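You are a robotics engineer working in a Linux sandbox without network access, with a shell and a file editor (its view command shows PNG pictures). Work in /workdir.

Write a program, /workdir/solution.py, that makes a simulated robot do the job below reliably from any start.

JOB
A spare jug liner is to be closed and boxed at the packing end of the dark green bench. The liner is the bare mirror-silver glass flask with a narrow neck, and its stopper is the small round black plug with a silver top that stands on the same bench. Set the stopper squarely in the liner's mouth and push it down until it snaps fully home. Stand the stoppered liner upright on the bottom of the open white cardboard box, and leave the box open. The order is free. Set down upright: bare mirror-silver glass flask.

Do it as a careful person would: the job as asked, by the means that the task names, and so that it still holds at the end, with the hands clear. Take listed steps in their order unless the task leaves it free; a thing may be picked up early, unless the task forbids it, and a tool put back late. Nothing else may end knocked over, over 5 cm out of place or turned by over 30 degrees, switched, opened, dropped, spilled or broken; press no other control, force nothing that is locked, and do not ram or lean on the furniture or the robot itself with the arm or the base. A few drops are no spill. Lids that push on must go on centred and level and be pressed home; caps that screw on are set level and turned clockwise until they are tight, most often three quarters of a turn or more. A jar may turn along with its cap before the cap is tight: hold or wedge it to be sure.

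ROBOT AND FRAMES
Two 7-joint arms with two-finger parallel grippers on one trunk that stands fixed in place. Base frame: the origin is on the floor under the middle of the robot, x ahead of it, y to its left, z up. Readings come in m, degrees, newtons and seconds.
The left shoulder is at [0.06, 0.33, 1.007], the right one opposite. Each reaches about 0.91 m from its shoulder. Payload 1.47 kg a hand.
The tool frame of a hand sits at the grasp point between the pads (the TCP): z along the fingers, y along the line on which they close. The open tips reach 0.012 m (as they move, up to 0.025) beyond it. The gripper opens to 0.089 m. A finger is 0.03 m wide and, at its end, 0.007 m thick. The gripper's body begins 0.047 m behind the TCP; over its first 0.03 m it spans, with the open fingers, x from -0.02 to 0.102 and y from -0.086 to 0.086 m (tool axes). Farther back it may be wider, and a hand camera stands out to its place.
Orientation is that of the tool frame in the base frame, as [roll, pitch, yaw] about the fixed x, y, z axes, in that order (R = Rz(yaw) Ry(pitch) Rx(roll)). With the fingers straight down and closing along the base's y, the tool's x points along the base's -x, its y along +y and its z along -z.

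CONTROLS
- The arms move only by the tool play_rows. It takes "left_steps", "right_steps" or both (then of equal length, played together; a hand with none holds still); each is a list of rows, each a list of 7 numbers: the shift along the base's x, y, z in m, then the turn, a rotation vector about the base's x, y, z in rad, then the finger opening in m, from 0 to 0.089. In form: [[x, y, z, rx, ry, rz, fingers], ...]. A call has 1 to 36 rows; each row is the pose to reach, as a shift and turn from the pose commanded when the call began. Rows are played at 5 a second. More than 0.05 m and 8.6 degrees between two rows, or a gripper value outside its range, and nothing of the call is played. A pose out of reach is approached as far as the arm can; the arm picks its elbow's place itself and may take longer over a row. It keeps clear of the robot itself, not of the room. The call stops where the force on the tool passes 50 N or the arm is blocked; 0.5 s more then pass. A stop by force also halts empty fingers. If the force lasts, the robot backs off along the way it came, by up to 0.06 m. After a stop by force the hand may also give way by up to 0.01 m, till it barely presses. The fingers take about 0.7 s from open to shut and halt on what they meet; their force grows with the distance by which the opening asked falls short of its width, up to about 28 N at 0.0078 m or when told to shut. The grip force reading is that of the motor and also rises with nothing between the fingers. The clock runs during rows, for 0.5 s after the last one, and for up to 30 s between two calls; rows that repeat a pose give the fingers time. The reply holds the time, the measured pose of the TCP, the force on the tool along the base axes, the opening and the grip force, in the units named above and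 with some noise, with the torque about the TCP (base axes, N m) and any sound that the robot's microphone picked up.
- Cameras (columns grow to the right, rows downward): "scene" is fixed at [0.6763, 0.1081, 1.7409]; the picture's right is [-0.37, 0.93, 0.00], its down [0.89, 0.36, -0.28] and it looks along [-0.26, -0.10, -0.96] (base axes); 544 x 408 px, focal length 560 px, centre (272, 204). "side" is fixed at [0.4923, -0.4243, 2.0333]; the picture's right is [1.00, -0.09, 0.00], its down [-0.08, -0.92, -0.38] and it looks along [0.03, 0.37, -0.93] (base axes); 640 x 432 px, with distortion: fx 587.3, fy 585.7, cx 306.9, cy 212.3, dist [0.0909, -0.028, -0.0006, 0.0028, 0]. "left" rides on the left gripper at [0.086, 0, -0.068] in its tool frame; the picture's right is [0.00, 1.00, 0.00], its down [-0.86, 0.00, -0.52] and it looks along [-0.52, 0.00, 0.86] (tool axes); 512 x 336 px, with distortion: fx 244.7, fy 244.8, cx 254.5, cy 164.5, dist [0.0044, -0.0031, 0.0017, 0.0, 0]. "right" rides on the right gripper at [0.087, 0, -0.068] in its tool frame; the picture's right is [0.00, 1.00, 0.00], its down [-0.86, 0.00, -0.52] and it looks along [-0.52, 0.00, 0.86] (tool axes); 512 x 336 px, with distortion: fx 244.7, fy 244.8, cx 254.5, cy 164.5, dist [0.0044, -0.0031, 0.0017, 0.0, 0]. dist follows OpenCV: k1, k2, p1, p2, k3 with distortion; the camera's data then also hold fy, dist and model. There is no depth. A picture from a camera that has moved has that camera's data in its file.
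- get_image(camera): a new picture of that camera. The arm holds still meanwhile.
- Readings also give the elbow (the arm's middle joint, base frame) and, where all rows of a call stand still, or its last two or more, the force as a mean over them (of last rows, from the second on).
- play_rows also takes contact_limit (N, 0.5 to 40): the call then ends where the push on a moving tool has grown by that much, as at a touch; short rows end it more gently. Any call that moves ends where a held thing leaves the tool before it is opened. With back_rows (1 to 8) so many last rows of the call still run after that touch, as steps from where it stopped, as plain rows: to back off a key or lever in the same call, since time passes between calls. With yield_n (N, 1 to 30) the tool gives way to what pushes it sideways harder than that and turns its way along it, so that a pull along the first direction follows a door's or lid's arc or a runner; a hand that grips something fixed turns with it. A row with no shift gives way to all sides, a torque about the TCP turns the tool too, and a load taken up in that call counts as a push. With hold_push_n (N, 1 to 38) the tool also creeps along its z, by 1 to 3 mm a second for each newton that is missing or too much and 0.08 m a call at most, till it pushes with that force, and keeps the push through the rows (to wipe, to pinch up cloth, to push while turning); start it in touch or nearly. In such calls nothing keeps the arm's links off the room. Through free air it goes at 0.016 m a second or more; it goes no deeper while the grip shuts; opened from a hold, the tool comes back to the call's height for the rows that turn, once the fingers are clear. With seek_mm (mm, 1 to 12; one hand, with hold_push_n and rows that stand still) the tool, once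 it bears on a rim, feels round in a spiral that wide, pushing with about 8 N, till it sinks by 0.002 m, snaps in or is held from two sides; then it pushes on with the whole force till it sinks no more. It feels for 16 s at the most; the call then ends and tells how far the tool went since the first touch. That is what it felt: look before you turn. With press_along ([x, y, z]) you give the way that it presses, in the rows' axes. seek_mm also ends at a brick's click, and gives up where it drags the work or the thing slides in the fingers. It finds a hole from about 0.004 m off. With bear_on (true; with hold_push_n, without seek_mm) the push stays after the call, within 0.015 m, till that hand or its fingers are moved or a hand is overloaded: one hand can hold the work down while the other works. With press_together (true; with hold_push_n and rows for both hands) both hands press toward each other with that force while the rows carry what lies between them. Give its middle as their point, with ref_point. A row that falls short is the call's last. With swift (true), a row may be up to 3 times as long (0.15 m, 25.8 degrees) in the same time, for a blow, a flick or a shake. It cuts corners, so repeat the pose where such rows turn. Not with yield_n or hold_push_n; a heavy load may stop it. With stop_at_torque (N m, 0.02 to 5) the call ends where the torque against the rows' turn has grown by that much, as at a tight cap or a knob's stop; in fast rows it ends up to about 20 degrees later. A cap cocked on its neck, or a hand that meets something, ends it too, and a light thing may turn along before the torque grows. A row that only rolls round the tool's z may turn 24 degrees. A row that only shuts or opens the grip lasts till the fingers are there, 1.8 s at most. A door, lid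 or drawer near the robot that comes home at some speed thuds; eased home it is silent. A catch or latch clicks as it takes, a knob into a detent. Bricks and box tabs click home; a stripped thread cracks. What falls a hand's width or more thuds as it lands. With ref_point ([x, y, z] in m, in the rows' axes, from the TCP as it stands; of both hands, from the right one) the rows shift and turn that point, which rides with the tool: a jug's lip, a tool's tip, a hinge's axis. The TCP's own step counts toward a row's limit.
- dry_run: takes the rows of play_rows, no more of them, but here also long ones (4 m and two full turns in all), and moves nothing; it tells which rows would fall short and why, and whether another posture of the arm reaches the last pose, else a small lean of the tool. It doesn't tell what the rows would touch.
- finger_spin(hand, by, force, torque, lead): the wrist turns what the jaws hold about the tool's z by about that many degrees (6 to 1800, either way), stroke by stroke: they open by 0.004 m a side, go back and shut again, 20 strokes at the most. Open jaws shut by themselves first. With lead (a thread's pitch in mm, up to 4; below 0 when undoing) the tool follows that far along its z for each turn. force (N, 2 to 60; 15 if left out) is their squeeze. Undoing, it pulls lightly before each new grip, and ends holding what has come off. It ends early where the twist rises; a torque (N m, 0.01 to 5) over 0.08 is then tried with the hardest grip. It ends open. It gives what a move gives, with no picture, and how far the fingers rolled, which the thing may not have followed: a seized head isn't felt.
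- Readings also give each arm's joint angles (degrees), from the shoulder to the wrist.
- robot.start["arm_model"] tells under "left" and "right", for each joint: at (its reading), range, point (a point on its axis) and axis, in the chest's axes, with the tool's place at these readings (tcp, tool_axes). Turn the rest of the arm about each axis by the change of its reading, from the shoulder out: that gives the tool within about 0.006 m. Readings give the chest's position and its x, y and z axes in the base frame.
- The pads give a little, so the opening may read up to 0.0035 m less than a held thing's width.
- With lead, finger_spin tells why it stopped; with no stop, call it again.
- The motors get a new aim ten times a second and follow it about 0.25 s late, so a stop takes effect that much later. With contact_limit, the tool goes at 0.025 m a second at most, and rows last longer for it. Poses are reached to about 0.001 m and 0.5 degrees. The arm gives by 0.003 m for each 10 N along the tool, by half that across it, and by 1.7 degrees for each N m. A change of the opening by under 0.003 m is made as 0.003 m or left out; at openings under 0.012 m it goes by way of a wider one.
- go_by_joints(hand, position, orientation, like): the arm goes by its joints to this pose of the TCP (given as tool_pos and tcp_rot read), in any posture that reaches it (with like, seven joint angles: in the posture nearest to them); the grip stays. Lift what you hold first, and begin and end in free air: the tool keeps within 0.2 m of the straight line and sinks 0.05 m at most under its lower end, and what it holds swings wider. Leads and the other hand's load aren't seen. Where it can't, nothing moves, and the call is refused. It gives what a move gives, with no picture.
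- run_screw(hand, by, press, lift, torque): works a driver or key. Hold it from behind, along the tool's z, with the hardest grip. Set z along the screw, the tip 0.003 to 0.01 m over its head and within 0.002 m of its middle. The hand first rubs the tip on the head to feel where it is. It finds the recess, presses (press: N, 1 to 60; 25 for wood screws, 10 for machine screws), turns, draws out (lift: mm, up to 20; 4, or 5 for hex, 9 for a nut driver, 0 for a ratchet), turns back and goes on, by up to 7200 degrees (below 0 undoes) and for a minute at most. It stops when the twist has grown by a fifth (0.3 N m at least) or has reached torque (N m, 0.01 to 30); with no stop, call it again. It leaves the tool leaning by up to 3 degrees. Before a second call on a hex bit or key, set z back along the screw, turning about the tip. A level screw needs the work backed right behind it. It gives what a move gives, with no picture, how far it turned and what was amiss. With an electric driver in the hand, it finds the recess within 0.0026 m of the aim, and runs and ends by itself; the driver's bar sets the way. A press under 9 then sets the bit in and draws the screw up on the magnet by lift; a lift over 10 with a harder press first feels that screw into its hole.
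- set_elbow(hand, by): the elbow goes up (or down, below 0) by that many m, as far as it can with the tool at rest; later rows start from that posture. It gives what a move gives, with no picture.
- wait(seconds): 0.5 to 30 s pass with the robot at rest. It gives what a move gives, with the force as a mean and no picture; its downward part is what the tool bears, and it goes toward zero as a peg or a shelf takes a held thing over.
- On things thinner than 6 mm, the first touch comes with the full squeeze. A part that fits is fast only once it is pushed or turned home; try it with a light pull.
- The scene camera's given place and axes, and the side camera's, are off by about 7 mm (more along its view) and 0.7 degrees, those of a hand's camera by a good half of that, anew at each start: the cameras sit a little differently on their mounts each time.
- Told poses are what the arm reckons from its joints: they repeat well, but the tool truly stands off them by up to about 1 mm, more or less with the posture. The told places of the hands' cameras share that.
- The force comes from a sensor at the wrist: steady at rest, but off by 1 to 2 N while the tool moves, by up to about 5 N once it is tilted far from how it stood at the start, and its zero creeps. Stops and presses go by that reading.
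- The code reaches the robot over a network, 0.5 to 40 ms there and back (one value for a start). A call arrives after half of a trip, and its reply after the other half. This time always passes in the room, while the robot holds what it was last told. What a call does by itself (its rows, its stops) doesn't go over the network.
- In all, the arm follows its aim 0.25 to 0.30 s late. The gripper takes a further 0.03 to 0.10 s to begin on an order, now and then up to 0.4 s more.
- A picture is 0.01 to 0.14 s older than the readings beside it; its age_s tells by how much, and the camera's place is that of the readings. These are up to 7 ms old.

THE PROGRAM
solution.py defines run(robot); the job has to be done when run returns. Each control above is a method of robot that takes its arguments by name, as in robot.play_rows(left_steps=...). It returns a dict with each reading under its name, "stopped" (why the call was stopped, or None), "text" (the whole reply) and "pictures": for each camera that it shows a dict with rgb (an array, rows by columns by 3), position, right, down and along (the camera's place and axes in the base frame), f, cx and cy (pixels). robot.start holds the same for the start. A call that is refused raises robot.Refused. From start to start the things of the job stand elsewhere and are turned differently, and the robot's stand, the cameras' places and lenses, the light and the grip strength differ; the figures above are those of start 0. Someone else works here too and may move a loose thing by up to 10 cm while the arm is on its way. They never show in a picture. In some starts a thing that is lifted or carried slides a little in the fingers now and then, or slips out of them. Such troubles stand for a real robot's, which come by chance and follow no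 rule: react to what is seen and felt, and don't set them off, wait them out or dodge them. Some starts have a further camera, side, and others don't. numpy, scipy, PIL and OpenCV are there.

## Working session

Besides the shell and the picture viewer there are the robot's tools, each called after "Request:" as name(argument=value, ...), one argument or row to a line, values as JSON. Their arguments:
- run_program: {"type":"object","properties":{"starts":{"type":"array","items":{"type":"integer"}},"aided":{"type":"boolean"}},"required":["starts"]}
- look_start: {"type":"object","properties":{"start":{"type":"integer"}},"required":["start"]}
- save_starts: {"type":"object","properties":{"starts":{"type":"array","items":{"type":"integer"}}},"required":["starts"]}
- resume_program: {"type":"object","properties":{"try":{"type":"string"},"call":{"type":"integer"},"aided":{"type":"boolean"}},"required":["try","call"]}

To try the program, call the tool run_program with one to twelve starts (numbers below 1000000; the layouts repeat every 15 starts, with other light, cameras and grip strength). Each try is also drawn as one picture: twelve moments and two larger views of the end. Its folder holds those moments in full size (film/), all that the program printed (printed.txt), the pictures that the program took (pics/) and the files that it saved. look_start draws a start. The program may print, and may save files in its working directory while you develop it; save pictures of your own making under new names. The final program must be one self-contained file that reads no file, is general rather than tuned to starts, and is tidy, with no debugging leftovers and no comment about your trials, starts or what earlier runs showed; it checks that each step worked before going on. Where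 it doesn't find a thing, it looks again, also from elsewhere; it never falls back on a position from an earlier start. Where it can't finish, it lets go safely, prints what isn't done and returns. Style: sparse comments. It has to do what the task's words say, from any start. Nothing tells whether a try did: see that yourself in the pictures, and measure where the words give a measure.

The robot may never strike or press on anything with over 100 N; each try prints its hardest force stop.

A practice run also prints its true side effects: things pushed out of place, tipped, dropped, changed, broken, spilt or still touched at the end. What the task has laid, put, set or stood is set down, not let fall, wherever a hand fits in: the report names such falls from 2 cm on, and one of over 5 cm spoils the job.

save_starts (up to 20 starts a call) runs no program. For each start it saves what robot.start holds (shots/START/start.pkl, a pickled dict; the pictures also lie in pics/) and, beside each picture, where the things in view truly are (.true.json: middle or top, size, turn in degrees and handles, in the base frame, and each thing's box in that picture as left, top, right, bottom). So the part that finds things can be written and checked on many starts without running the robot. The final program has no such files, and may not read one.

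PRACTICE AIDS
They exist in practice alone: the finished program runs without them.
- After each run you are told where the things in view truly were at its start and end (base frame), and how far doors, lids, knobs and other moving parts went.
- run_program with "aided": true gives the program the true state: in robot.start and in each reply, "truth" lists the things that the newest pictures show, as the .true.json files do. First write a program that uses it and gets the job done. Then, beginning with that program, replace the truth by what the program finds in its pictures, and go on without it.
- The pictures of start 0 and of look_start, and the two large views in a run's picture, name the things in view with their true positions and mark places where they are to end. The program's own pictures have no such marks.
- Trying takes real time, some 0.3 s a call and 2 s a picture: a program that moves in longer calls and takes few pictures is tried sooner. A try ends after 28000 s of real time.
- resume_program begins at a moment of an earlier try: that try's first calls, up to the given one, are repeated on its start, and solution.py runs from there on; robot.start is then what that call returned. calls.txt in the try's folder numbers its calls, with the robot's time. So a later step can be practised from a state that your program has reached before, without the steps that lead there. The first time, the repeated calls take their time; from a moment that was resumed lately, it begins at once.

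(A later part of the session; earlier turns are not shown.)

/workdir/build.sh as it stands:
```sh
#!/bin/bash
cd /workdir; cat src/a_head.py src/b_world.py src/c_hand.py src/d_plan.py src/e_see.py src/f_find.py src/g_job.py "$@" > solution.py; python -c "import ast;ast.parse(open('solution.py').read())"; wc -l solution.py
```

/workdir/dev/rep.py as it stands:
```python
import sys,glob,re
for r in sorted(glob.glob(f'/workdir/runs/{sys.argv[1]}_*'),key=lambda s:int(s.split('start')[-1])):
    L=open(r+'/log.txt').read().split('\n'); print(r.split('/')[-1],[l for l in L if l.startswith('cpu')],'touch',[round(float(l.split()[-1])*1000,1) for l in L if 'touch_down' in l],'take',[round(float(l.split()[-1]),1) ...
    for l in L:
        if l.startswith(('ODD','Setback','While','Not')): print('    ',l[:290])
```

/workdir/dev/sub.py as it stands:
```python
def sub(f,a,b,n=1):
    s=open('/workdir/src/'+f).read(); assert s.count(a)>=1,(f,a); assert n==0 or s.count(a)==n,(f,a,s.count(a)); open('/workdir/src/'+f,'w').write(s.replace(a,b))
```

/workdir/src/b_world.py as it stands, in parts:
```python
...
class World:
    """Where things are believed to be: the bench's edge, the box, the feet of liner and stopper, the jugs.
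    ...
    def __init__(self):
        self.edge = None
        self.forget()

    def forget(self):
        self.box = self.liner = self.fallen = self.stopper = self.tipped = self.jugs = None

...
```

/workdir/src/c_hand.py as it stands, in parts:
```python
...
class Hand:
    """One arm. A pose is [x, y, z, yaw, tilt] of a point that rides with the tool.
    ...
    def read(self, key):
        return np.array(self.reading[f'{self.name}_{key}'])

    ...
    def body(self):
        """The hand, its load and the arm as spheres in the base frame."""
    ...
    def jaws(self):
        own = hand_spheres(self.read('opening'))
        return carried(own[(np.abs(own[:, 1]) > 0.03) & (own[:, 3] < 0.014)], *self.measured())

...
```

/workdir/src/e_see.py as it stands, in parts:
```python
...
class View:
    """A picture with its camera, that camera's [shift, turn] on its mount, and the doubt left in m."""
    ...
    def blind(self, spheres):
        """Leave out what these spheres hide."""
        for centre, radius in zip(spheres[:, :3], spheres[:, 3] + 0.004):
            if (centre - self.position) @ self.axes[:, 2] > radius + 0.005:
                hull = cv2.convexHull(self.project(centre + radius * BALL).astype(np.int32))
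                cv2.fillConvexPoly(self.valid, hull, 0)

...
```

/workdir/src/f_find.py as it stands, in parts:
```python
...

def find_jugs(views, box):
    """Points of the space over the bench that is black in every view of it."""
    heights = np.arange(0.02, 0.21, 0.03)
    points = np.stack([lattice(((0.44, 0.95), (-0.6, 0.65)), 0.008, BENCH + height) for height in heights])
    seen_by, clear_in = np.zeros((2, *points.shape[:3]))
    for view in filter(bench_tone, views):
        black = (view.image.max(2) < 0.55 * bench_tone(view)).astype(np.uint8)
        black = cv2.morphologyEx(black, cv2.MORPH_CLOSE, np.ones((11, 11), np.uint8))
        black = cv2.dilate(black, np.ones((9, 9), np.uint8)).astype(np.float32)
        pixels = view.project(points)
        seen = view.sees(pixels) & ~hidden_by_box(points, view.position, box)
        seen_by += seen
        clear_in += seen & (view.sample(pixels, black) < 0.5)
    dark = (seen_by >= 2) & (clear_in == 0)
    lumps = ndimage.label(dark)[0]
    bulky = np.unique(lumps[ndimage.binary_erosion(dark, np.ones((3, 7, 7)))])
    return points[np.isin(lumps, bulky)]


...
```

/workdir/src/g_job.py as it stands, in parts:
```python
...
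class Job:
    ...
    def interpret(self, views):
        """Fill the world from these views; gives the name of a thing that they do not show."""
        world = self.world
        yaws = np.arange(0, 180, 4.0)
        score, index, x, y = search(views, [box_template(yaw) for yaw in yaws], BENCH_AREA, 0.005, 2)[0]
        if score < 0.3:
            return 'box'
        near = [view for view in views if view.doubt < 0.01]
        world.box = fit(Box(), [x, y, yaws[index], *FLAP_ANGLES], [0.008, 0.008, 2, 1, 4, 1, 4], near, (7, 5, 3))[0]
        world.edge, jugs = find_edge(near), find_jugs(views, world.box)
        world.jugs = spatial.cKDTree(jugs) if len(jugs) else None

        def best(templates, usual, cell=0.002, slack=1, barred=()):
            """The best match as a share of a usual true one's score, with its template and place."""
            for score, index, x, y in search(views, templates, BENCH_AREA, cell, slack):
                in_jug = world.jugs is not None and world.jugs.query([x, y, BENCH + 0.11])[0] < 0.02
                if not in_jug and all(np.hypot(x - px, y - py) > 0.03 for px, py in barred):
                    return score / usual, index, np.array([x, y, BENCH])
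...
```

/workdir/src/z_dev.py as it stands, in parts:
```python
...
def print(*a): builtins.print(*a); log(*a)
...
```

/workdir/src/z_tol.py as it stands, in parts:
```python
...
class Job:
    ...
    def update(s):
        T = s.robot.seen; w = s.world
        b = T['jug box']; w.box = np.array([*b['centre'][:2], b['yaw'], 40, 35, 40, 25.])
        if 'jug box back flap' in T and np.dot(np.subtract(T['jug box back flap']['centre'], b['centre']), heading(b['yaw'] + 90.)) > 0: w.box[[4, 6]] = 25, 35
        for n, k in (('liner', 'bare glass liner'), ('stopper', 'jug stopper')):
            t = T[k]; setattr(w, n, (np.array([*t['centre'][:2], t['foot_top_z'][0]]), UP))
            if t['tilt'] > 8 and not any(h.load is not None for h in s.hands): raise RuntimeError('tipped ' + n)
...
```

Request:
run_program(
  starts=[102,111,113,116,117,118],
)

```text
start 102: the program ran to its end; ended at 317 s after 162 calls; force stops 0; side effects: none; picture: runs/065_start102/film.png
truly, at the start (base frame, m): bare glass liner middle [0.564, 0.005, 0.825], turned 118.0 degrees; gift box top [0.617, -0.202, 0.753], turned 161.0 degrees; jug box right flap middle [0.507, -0.165, 0.993], turned to 40.0 degrees (shut -90.0, open 40.0); jug box back flap middle [0.588, -0.286, 1.002], turned to 25.0 degrees (shut -90.0, open 35.0); jug box front flap middle [0.647, -0.113, 0.998], turned to 35.0 degrees (shut -90.0, open 35.0); jug stopper middle [0.6, 0.14, 0.777], turned -90.0 degrees; jug box middle [0.617, -0.202, 0.859], turned 161.0 degrees; jug box left flap middle [0.727, -0.24, 0.993], turned to 40.0 degrees (shut -90.0, open 40.0); silicone seal ring middle [0.748, 0.281, 0.922], turned -127.0 degrees; vacuum jug middle [0.743, 0.266, 0.852],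 turned 70.0 degrees; vacuum jug's liner middle [0.748, 0.281, 0.844], turned -127.0 degrees; silicone seal ring middle [0.699, 0.428, 0.923], turned 50.0 degrees; leak test card middle [0.73, 0.1, 0.75], turned -93.0 degrees; vacuum jug middle [0.708, 0.415, 0.852], turned 125.0 degrees; vacuum jug's liner middle [0.699, 0.428, 0.845], turned 50.0 degrees; packing paper middle [0.664, 0.39, 0.75], its own corners [[0.514, 0.57, 0.75], [0.514, 0.21, 0.75], [0.814, 0.21, 0.75], [0.814, 0.57, 0.75]], 100% lying open
truly, at the end (base frame, m): bare glass liner middle [0.615, -0.204, 0.828], turned -171.0 degrees; gift box top [0.617, -0.202, 0.753], turned 161.0 degrees; jug box right flap middle [0.507, -0.165, 0.993], turned to 40.0 degrees (shut -90.0, open 40.0); jug box back flap middle [0.588, -0.286, 1.002], turned to 25.0 degrees (shut -90.0, open 35.0); jug stopper middle [0.615, -0.204, 0.919], turned 27.0 degrees; jug box front flap middle [0.647, -0.113, 0.998], turned to 35.0 degrees (shut -90.0, open 35.0); jug box left flap middle [0.727, -0.24, 0.993], turned to 40.0 degrees (shut -90.0, open 40.0); jug box middle [0.617, -0.202, 0.859], turned 161.0 degrees; silicone seal ring middle [0.698, 0.429, 0.922], turned 50.0 degrees
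truly, parts that move: jug box right flap turns from -90 (shut) to 40 (open) degrees: 40 at the start, 40 to 40 on the way, 40 at the end; jug box back flap turns from -90 (shut) to 35 (open) degrees: 25 at the start, 25 to 25 on the way, 25 at the end; jug box front flap turns from -90 (shut) to 35 (open) degrees: 35 at the start, 35 to 35 on the way, 35 at the end; jug box left flap turns from -90 (shut) to 40 (open) degrees: 40 at the start, 40 to 40 on the way, 40 at the end
Setback: a thing is not where it was seen before.
Done: the stoppered liner stands upright in the open box.

start 111: the program ran to its end; ended at 268 s after 145 calls; force stops 0; side effects: none; picture: runs/065_start111/film.png
truly, at the start (base frame, m): bare glass liner middle [0.6, 0.027, 0.825], turned -144.0 degrees; gift box top [0.619, -0.216, 0.753], turned -67.0 degrees; jug box front flap middle [0.533, -0.254, 0.998], turned to 35.0 degrees (shut -90.0, open 35.0); jug box left flap middle [0.572, -0.109, 0.993], turned to 40.0 degrees (shut -90.0, open 40.0); jug box right flap middle [0.665, -0.323, 0.993], turned to 40.0 degrees (shut -90.0, open 40.0); jug box back flap middle [0.7, -0.181, 1.002], turned to 25.0 degrees (shut -90.0, open 35.0); jug stopper middle [0.55, 0.24, 0.777], turned -90.0 degrees; jug box middle [0.619, -0.216, 0.859], turned -67.0 degrees; silicone seal ring middle [0.698, 0.381, 0.922], turned -127.0 degrees; vacuum jug middle [0.693, 0.366, 0.852], turned 70.0 degrees; leak test card middle [0.68, 0.2, 0.75], turned -93.0 degrees; vacuum jug's liner middle [0.698, 0.381, 0.844], turned -127.0 degrees; tape dispenser middle [0.67, -0.38, 0.786], turned 0.0 degrees; marker pen middle [0.72, 0.04, 0.759], turned -80.0 degrees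; silicone seal ring middle [0.649, 0.528, 0.923], turned 50.0 degrees; jug base middle [0.698, 0.381, 0.759], turned 70.0 degrees
truly, at the end (base frame, m): bare glass liner middle [0.62, -0.217, 0.828], turned -114.0 degrees; gift box top [0.619, -0.216, 0.753], turned -67.0 degrees; jug box front flap middle [0.533, -0.254, 0.998], turned to 35.0 degrees (shut -90.0, open 35.0); jug box left flap middle [0.572, -0.109, 0.993], turned to 40.0 degrees (shut -90.0, open 40.0); jug box right flap middle [0.665, -0.323, 0.993], turned to 40.0 degrees (shut -90.0, open 40.0); jug stopper middle [0.62, -0.217, 0.919], turned -31.0 degrees; jug box back flap middle [0.7, -0.181, 1.002], turned to 25.0 degrees (shut -90.0, open 35.0); silicone seal ring middle [0.698, 0.381, 0.922], turned -127.0 degrees; jug box middle [0.619, -0.216, 0.859], turned -67.0 degrees; silicone seal ring middle [0.649, 0.528, 0.923], turned 50.0 degrees
truly, parts that move: jug box front flap turns from -90 (shut) to 35 (open) degrees: 35 at the start, 35 to 35 on the way, 35 at the end; jug box left flap turns from -90 (shut) to 40 (open) degrees: 40 at the start, 40 to 40 on the way, 40 at the end; jug box right flap turns from -90 (shut) to 40 (open) degrees: 40 at the start, 40 to 40 on the way, 40 at the end; jug box back flap turns from -90 (shut) to 35 (open) degrees: 25 at the start, 25 to 25 on the way, 25 at the end
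Setback: a thing is not where it was seen before.
Done: the stoppered liner stands upright in the open box.

start 113: the program ran to its end; ended at 167 s after 92 calls; force stops 0; side effects: none; picture: runs/065_start113/film.png
truly, at the start (base frame, m): bare glass liner middle [0.583, 0.077, 0.825], turned 167.0 degrees; gift box top [0.729, -0.223, 0.753], turned 99.0 degrees; jug box back flap middle [0.641, -0.237, 1.002], turned to 25.0 degrees (shut -90.0, open 35.0); jug box right flap middle [0.711, -0.108, 0.993], turned to 40.0 degrees (shut -90.0, open 40.0); jug stopper middle [0.6, 0.24, 0.777], turned -90.0 degrees
truly, at the end (base frame, m): bare glass liner middle [0.728, -0.222, 0.828], turned 33.0 degrees; gift box top [0.729, -0.223, 0.753], turned 99.0 degrees; jug box back flap middle [0.641, -0.237, 1.002], turned to 25.0 degrees (shut -90.0, open 35.0); jug box left flap middle [0.747, -0.338, 0.993], turned to 40.0 degrees (shut -90.0, open 40.0)
truly, parts that move: jug box back flap turns from -90 (shut) to 35 (open) degrees: 25 at the start, 25 to 25 on the way, 25 at the end; jug box right flap turns from -90 (shut) to 40 (open) degrees: 40 at the start, 40 to 40 on the way, 40 at the end; jug box left flap turns from -90 (shut) to 40 (open) degrees: 40 at the start, 40 to 40 on the way, 40 at the end; jug box front flap turns from -90 (shut) to 35 (open) degrees: 35 at the start, 35 to 35 on the way, 35 at the end
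Done: the stoppered liner stands upright in the open box.

start 116: the program ran to its end; ended at 168 s after 91 calls; force stops 0; side effects: none; picture: runs/065_start116/film.png
truly, at the start (base frame, m): bare glass liner middle [0.546, -0.02, 0.825], turned 167.0 degrees; gift box top [0.646, -0.279, 0.753], turned 81.0 degrees; jug box back flap middle [0.558, -0.265, 1.002], turned to 25.0 degrees (shut -90.0, open 35.0); jug stopper middle [0.6, 0.19, 0.777], turned -90.0 degrees; jug box right flap middle [0.665, -0.164, 0.993], turned to 40.0 degrees (shut -90.0, open 40.0); jug box left flap middle [0.627, -0.394, 0.993], turned to 40.0 degrees (shut -90.0, open 40.0); vacuum jug middle [0.743, 0.316, 0.852], turned 70.0 degrees; vacuum jug's liner middle [0.748, 0.331, 0.844], turned -127.0 degrees; jug box front flap middle [0.739, -0.294, 0.998], turned to 35.0 degrees (shut -90.0, open 35.0); jug box middle [0.646, -0.279, 0.859], turned 81.0 degrees; leak test card middle [0.73, 0.15, 0.75], turned -93.0 degrees
truly, at the end (base frame, m): bare glass liner middle [0.644, -0.279, 0.828], turned 64.0 degrees; jug box back flap middle [0.558, -0.265, 1.002], turned to 25.0 degrees (shut -90.0, open 35.0); jug box left flap middle [0.627, -0.394, 0.993], turned to 40.0 degrees (shut -90.0, open 40.0); jug stopper middle [0.644, -0.28, 0.919], turned 162.0 degrees; jug box right flap middle [0.665, -0.164, 0.993], turned to 40.0 degrees (shut -90.0, open 40.0); jug box front flap middle [0.739, -0.294, 0.998], turned to 35.0 degrees (shut -90.0, open 35.0); jug box middle [0.646, -0.279, 0.859], turned 81.0 degrees
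truly, parts that move: jug box back flap turns from -90 (shut) to 35 (open) degrees: 25 at the start, 25 to 25 on the way, 25 at the end; jug box right flap turns from -90 (shut) to 40 (open) degrees: 40 at the start, 40 to 40 on the way, 40 at the end; jug box left flap turns from -90 (shut) to 40 (open) degrees: 40 at the start, 40 to 40 on the way, 40 at the end; jug box front flap turns from -90 (shut) to 35 (open) degrees: 35 at the start, 35 to 35 on the way, 35 at the end
Done: the stoppered liner stands upright in the open box.

start 117: the program ran to its end; ended at 188 s after 97 calls; force stops 0; side effects: none; picture: runs/065_start117/film.png
truly, at the start (base frame, m): bare glass liner middle [0.564, 0.005, 0.825], turned 118.0 degrees; gift box top [0.617, -0.202, 0.753], turned 161.0 degrees; jug box right flap middle [0.507, -0.165, 0.993], turned to 40.0 degrees (shut -90.0, open 40.0); jug box back flap middle [0.588, -0.286, 1.002], turned to 25.0 degrees (shut -90.0, open 35.0); jug box front flap middle [0.647, -0.113, 0.998], turned to 35.0 degrees (shut -90.0, open 35.0); jug box middle [0.617, -0.202, 0.859], turned 161.0 degrees; jug box left flap middle [0.727, -0.24, 0.993], turned to 40.0 degrees (shut -90.0, open 40.0); jug stopper middle [0.6, 0.14, 0.777], turned -90.0 degrees
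truly, at the end (base frame, m): bare glass liner middle [0.617, -0.202, 0.828], turned -173.0 degrees; gift box top [0.617, -0.202, 0.753], turned 161.0 degrees; jug box right flap middle [0.507, -0.165, 0.993], turned to 40.0 degrees (shut -90.0, open 40.0); jug box back flap middle [0.588, -0.286, 1.002], turned to 25.0 degrees (shut -90.0, open 35.0); jug stopper middle [0.617, -0.202, 0.919], turned -169.0 degrees; jug box front flap middle [0.647, -0.113, 0.998], turned to 35.0 degrees (shut -90.0, open 35.0); jug box left flap middle [0.727, -0.24, 0.993], turned to 40.0 degrees (shut -90.0, open 40.0); jug box middle [0.617, -0.202, 0.859], turned 161.0 degrees; silicone seal ring middle [0.699, 0.428, 0.923], turned 50.0 degrees
truly, parts that move: jug box right flap turns from -90 (shut) to 40 (open) degrees: 40 at the start, 40 to 40 on the way, 40 at the end; jug box back flap turns from -90 (shut) to 35 (open) degrees: 25 at the start, 25 to 25 on the way, 25 at the end; jug box front flap turns from -90 (shut) to 35 (open) degrees: 35 at the start, 35 to 35 on the way, 35 at the end; jug box left flap turns from -90 (shut) to 40 (open) degrees: 40 at the start, 40 to 40 on the way, 40 at the end
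Done: the stoppered liner stands upright in the open box.

start 118: the program ran to its end; ended at 152 s after 84 calls; force stops 0; side effects: none; picture: runs/065_start118/film.png
truly, at the start (base frame, m): bare glass liner middle [0.6, -0.054, 0.825], turned -125.0 degrees; gift box top [0.598, -0.309, 0.753], turned -133.0 degrees; jug box front flap middle [0.529, -0.245, 0.998], turned to 35.0 degrees (shut -90.0, open 35.0); jug box right flap middle [0.518, -0.394, 0.993], turned to 40.0 degrees (shut -90.0, open 40.0); jug box left flap middle [0.678, -0.224, 0.993], turned to 40.0 degrees (shut -90.0, open 40.0); jug stopper middle [0.55, 0.14, 0.777], turned -90.0 degrees; jug box middle [0.598, -0.309, 0.859], turned -133.0 degrees; jug box back flap middle [0.662, -0.37, 1.002], turned to 25.0 degrees (shut -90.0, open 35.0); silicone seal ring middle [0.698, 0.281, 0.922], turned -127.0 degrees; vacuum jug middle [0.693, 0.266, 0.852], turned 70.0 degrees; vacuum jug's liner middle [0.698, 0.281, 0.844], turned -127.0 degrees; leak test card middle [0.68, 0.1, 0.75], turned -93.0 degrees; vacuum jug middle [0.658, 0.415, 0.852], turned 125.0 degrees; jug base middle [0.698, 0.281, 0.759], turned 70.0 degrees; marker pen middle [0.72, -0.06, 0.759], turned -80.0 degrees; packing paper middle [0.614, 0.39, 0.75], its own corners [[0.464, 0.57, 0.75], [0.464, 0.21, 0.75], [0.764, 0.21, 0.75], [0.764, 0.57, 0.75]], 100% lying open
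truly, at the end (base frame, m): bare glass liner middle [0.599, -0.309, 0.828], turned -165.0 degrees; jug box right flap middle [0.518, -0.394, 0.993], turned to 40.0 degrees (shut -90.0, open 40.0); jug box front flap middle [0.529, -0.245, 0.998], turned to 35.0 degrees (shut -90.0, open 35.0); jug stopper middle [0.599, -0.309, 0.919], turned -117.0 degrees; jug box back flap middle [0.662, -0.37, 1.002], turned to 25.0 degrees (shut -90.0, open 35.0); jug box left flap middle [0.678, -0.224, 0.993], turned to 40.0 degrees (shut -90.0, open 40.0); silicone seal ring middle [0.649, 0.428, 0.923], turned 50.0 degrees; jug box middle [0.598, -0.309, 0.859], turned -133.0 degrees; silicone seal ring middle [0.698, 0.281, 0.922], turned -127.0 degrees; vacuum jug middle [0.658, 0.415, 0.852], turned 125.0 degrees
truly, parts that move: jug box front flap turns from -90 (shut) to 35 (open) degrees: 35 at the start, 35 to 35 on the way, 35 at the end; jug box right flap turns from -90 (shut) to 40 (open) degrees: 40 at the start, 40 to 40 on the way, 40 at the end; jug box left flap turns from -90 (shut) to 40 (open) degrees: 40 at the start, 40 to 40 on the way, 40 at the end; jug box back flap turns from -90 (shut) to 35 (open) degrees: 25 at the start, 25 to 25 on the way, 25 at the end
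Done: the stoppered liner stands upright in the open box.
```

```bash
cd /workdir; python dev/rep.py 065 | cut -c1-260; grep -E "put_back|plan_righting|plan_upturn|find_jugs|plan_transfer|plan_view" runs/065_start102/log.txt | cut -c1-190 | sed -n 5,45p; python - <<'E'
from PIL import Image
Image.open('/workdir/runs/065_start102/film.png').crop((0,0,1280,600)).save('/workdir/dev/s.png')
E
```

```text
065_start102 ['cpu 19.85822417'] touch [11.6, 9.7, 22.8, 23.3, 23.3, 11.7, 12.6] take [0.1, 0.6, 2.7] press ['True'] free ['l26', 'l25', 'l25', 'l28', 'l27', 'l27', 'r18', 'r20', 'r20'] minsup 0.18 [0.62, 0.61, 0.77, 0.66]
     Setback: a thing is not where it was seen before.
065_start111 ['cpu 21.213130776'] touch [11.7, 10.0, 11.1, 12.8] take [0.6, 0.4, 3.3] press ['True'] free ['l26', 'l30', 'l30', 'l30', 'l30', 'l30', 'r13', 'r12', 'r12'] minsup 0.19 [0.53, 0.64, 0.76, 0.86]
     Setback: a thing is not where it was seen before.
065_start113 ['cpu 13.702053069'] touch [11.2, 12.3] take [0.6, 2.3] press ['True'] free ['l24', 'l24', 'l25', 'r18', 'r19', 'r19'] minsup 0.63 [0.67, 0.65, 0.66]
065_start116 ['cpu 14.63920669'] touch [11.4, 11.0] take [0.7, 2.9] press ['True'] free ['l25', 'l25', 'l26', 'r16', 'r16', 'r16'] minsup 0.47 [0.38, 0.78, 0.63]
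065_start117 ['cpu 16.998166363'] touch [10.3, 12.4] take [0.6, 2.7] press ['True'] free ['l26', 'l28', 'l26', 'r19', 'r19', 'r19'] minsup 0.45 [0.6, 0.77, 0.63]
065_start118 ['cpu 15.842039367'] touch [11.4, 12.3] take [0.3, 2.6] press ['True'] free ['r30', 'r27', 'r26', 'r19', 'r19', 'r19'] minsup 0.7 [0.55, 0.76, 0.72]
[19] find_jugs 7852
[19] plan_transfer ('left', array([ 0.604 ,  0.142 ,  0.796 , 30.9449, 10.    ]), np.float64(0.0261))
[19] plan_view [  0.5676   0.0091   0.9656 242.3759   0.    ]
[22] plan_view [  0.5218   0.0365   0.9895 142.0868   0.    ]
[24] plan_view [ 0.5827  0.0221  0.9813 42.1345  0.    ]
[26] plan_transfer ('left', array([ 0.604 ,  0.142 ,  0.796 , 30.9449, 10.    ]), np.float64(0.0247))
[26] plan_view [ 0.6124  0.1481  0.8764 35.9449 15.    ]
[28] plan_transfer ('left', array([ 0.5999,  0.1387,  0.7962, 30.4979, 10.    ]), np.float64(0.0247))
[36] plan_view [  0.5685   0.0129   1.0019 242.1524   0.    ]
[45] plan_view [ 0.4756 -0.0002  1.1551 -6.8686  0.    ]
[47] plan_view [  0.5155  -0.189    1.1551 -29.28     0.    ]
[50] find_jugs 0
[54] put_back [ 0.6071  0.1762  0.8563 64.1889 10.0016]
[54] plan_view [ 0.6214  0.1866  0.8789 39.1797  0.    ]
[56] plan_view [   0.5621    0.186     0.8709 -192.2131  -15.    ]
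[59] plan_view [   0.5708    0.138     0.8884 -132.1207    0.    ]
[62] plan_view [ 0.6111  0.178   0.8843  7.8667 15.    ]
[65] plan_view [  0.5369  -0.0013   0.8963 -21.0295  15.    ]
[68] plan_view [  0.5382   0.001    0.8963 -41.0295  15.    ]
[70] plan_view [   0.569     0.0376    0.9041 -301.0295    0.    ]
[73] plan_righting [('left', array([  0.5511,   0.0028,   0.796 , 187.3679, -70.    ]), array([  0.5857,   0.0163,   0.9025, 187.3679,  20.    ])), ('left', array([ 0.5511,  0.0028,  0.796 ,
[87] plan_transfer ('left', array([  0.6073,   0.1778,   0.7961, 184.4686,   0.    ]), np.float64(0.0278))
[87] plan_view [ 0.6095  0.027   0.9813 24.1839  0.    ]
[91] plan_transfer ('left', array([ 0.6073,  0.1778,  0.7961, 19.4686,  0.    ]), np.float64(0.0269))
[91] plan_view [ 0.6354  0.1877  0.8712 19.4686  0.    ]
[93] plan_transfer ('left', array([ 0.6074,  0.1765,  0.796 , 19.344 ,  0.    ]), np.float64(0.0269))
[101] plan_view [ 0.5979  0.0293  0.9592 44.4231  0.    ]
[133] plan_transfer ('right', array([  0.5866,   0.0182,   0.934 , -61.5171, -10.    ]), np.float64(0.018))
[133] plan_view [  0.5795  -0.1287   1.1507 -61.9573   0.    ]
[137] plan_transfer ('right', array([   0.5866,    0.0182,    0.934 , -211.5171,  -10.    ]), np.float64(0.0196))
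[137] plan_view [   0.5589    0.0292    1.0091 -201.5171    0.    ]
[139] plan_transfer ('right', array([   0.5855,    0.0209,    0.9342, -211.2561,  -10.    ]), np.float64(0.0196))
```

View /workdir/dev/s.png

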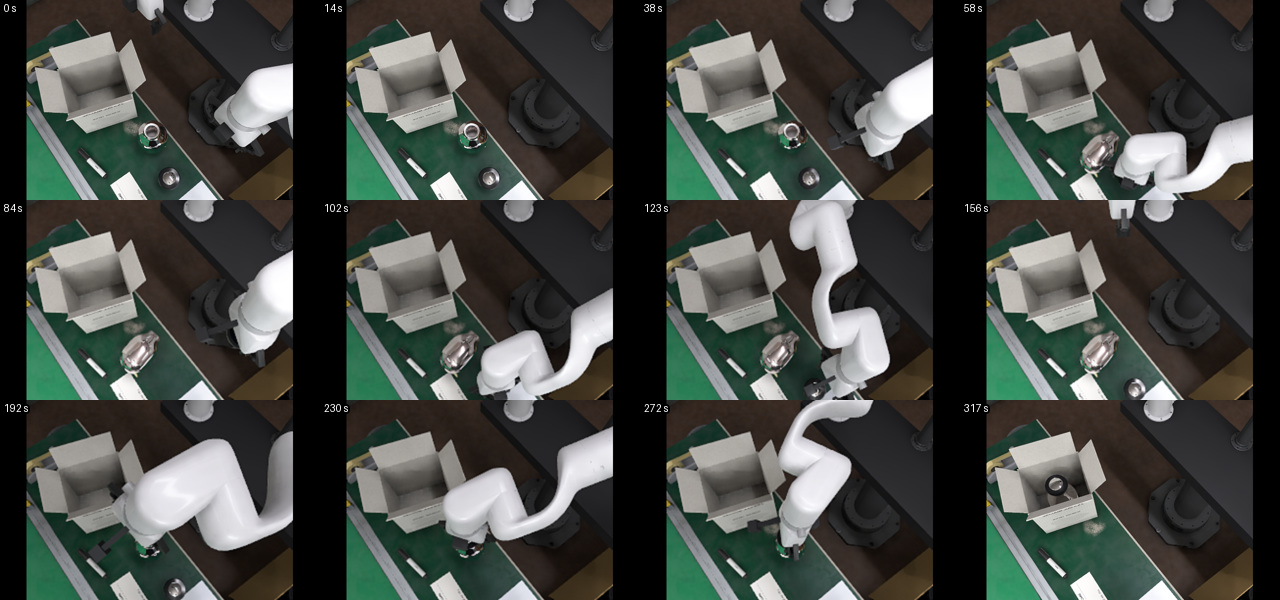

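```bash
cd /workdir; grep -H find_jugs runs/065_*/log.txt | sed 's/runs.//' | tr '\n' ' '; python - <<'E'
import sys; sys.path.insert(0,'dev')
from sub import sub
sub('b_world.py','''        self.edge = None
        self.forget()
''','''        self.edge = self.jugs = None
        self.forget()
''')
sub('b_world.py','self.stopper = self.tipped = self.jugs = None','self.stopper = self.tipped = None')
sub('f_find.py','''def find_jugs(views, box):
    """Points of the space over the bench that is black in every view of it."""
''','''def find_jugs(views, box, known):
    """Points of the space over the bench that is black in every view of it; known ones stay while unseen."""
''')
sub('f_find.py','''    dark = (seen_by >= 2) & (clear_in == 0)
''','''    kept = known is not None and known.query(points, distance_upper_bound=0.002)[0] < 0.001
    dark = ((seen_by >= 2) | kept) & (clear_in == 0)
''')
sub('g_job.py','find_jugs(views, world.box)','find_jugs(views, world.box, world.jugs)')
E
cat > dev/jugchk.py <<'E'
import sys,pickle,numpy as np
ns={}
exec(''.join(open(f'src/{n}.py').read() for n in 'a_head b_world c_hand d_plan e_see f_find g_job'.split()),ns)
globals().update({k:v for k,v in ns.items() if not k.startswith('__')})
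for run,box in (('065_start102',[0.617,-0.202,161]),('065_start111',[0.619,-0.216,-67])):
    P=pickle.load(open(f'runs/{run}/pics.pkl','rb')); S=[p for p in P if 'survey' in p['tag']]
    groups=[[p for p in S if p['n']<25],[p for p in S if p['n']>=25]]
    st=pickle.load(open('shots/0/start.pkl','rb')); known=None
    for g in groups:
        views=[]
        for p in g:
            class R: start={**st,**p['state']}
            v=View(p['pic'],np.zeros(6),0.01)
            for n in ('left','right'):
                h=Hand(R,n,World()); v.blind(h.jaws() if n==p['cam'] else h.body())
            views.append(v)
        fresh=find_jugs(views,np.array([*box,40,25,40,35.]),None); pts=find_jugs(views,np.array([*box,40,25,40,35.]),known); known=spatial.cKDTree(pts)
        print(run,[p['cam'] for p in g],len(fresh),len(pts),pts.min(0).round(2),pts.max(0).round(2))
E
echo; python dev/jugchk.py; awk 'length>120' src/[a-g]_*.py
```

```text
065_start102/log.txt:[19] find_jugs 7852 065_start102/log.txt:[50] find_jugs 0 065_start111/log.txt:[19] find_jugs 5729 065_start111/log.txt:[49] find_jugs 0 065_start113/log.txt:[19] find_jugs 5392 065_start116/log.txt:[18] find_jugs 6288 065_start117/log.txt:[19] find_jugs 7779 065_start118/log.txt:[19] find_jugs 7857 
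065_start102 ['left', 'left', 'right', 'right'] 7852 7852 [0.6  0.18 0.77] [0.94 0.64 0.95]
065_start102 ['right', 'right'] 0 7828 [0.6  0.18 0.77] [0.94 0.64 0.95]
065_start111 ['left', 'left', 'right', 'right'] 6085 6085 [0.57 0.26 0.77] [0.94 0.64 0.95]
065_start111 ['right', 'right'] 0 6085 [0.57 0.26 0.77] [0.94 0.64 0.95]
```

```bash
cd /workdir; ./build.sh; cp solution.py old/final_c.py; cp -r src old/src_ctx7c; grep -n "open(\|pickle\|truth" solution.py; python -m pyflakes solution.py 2>/dev/null
```

```text
1628 solution.py
```

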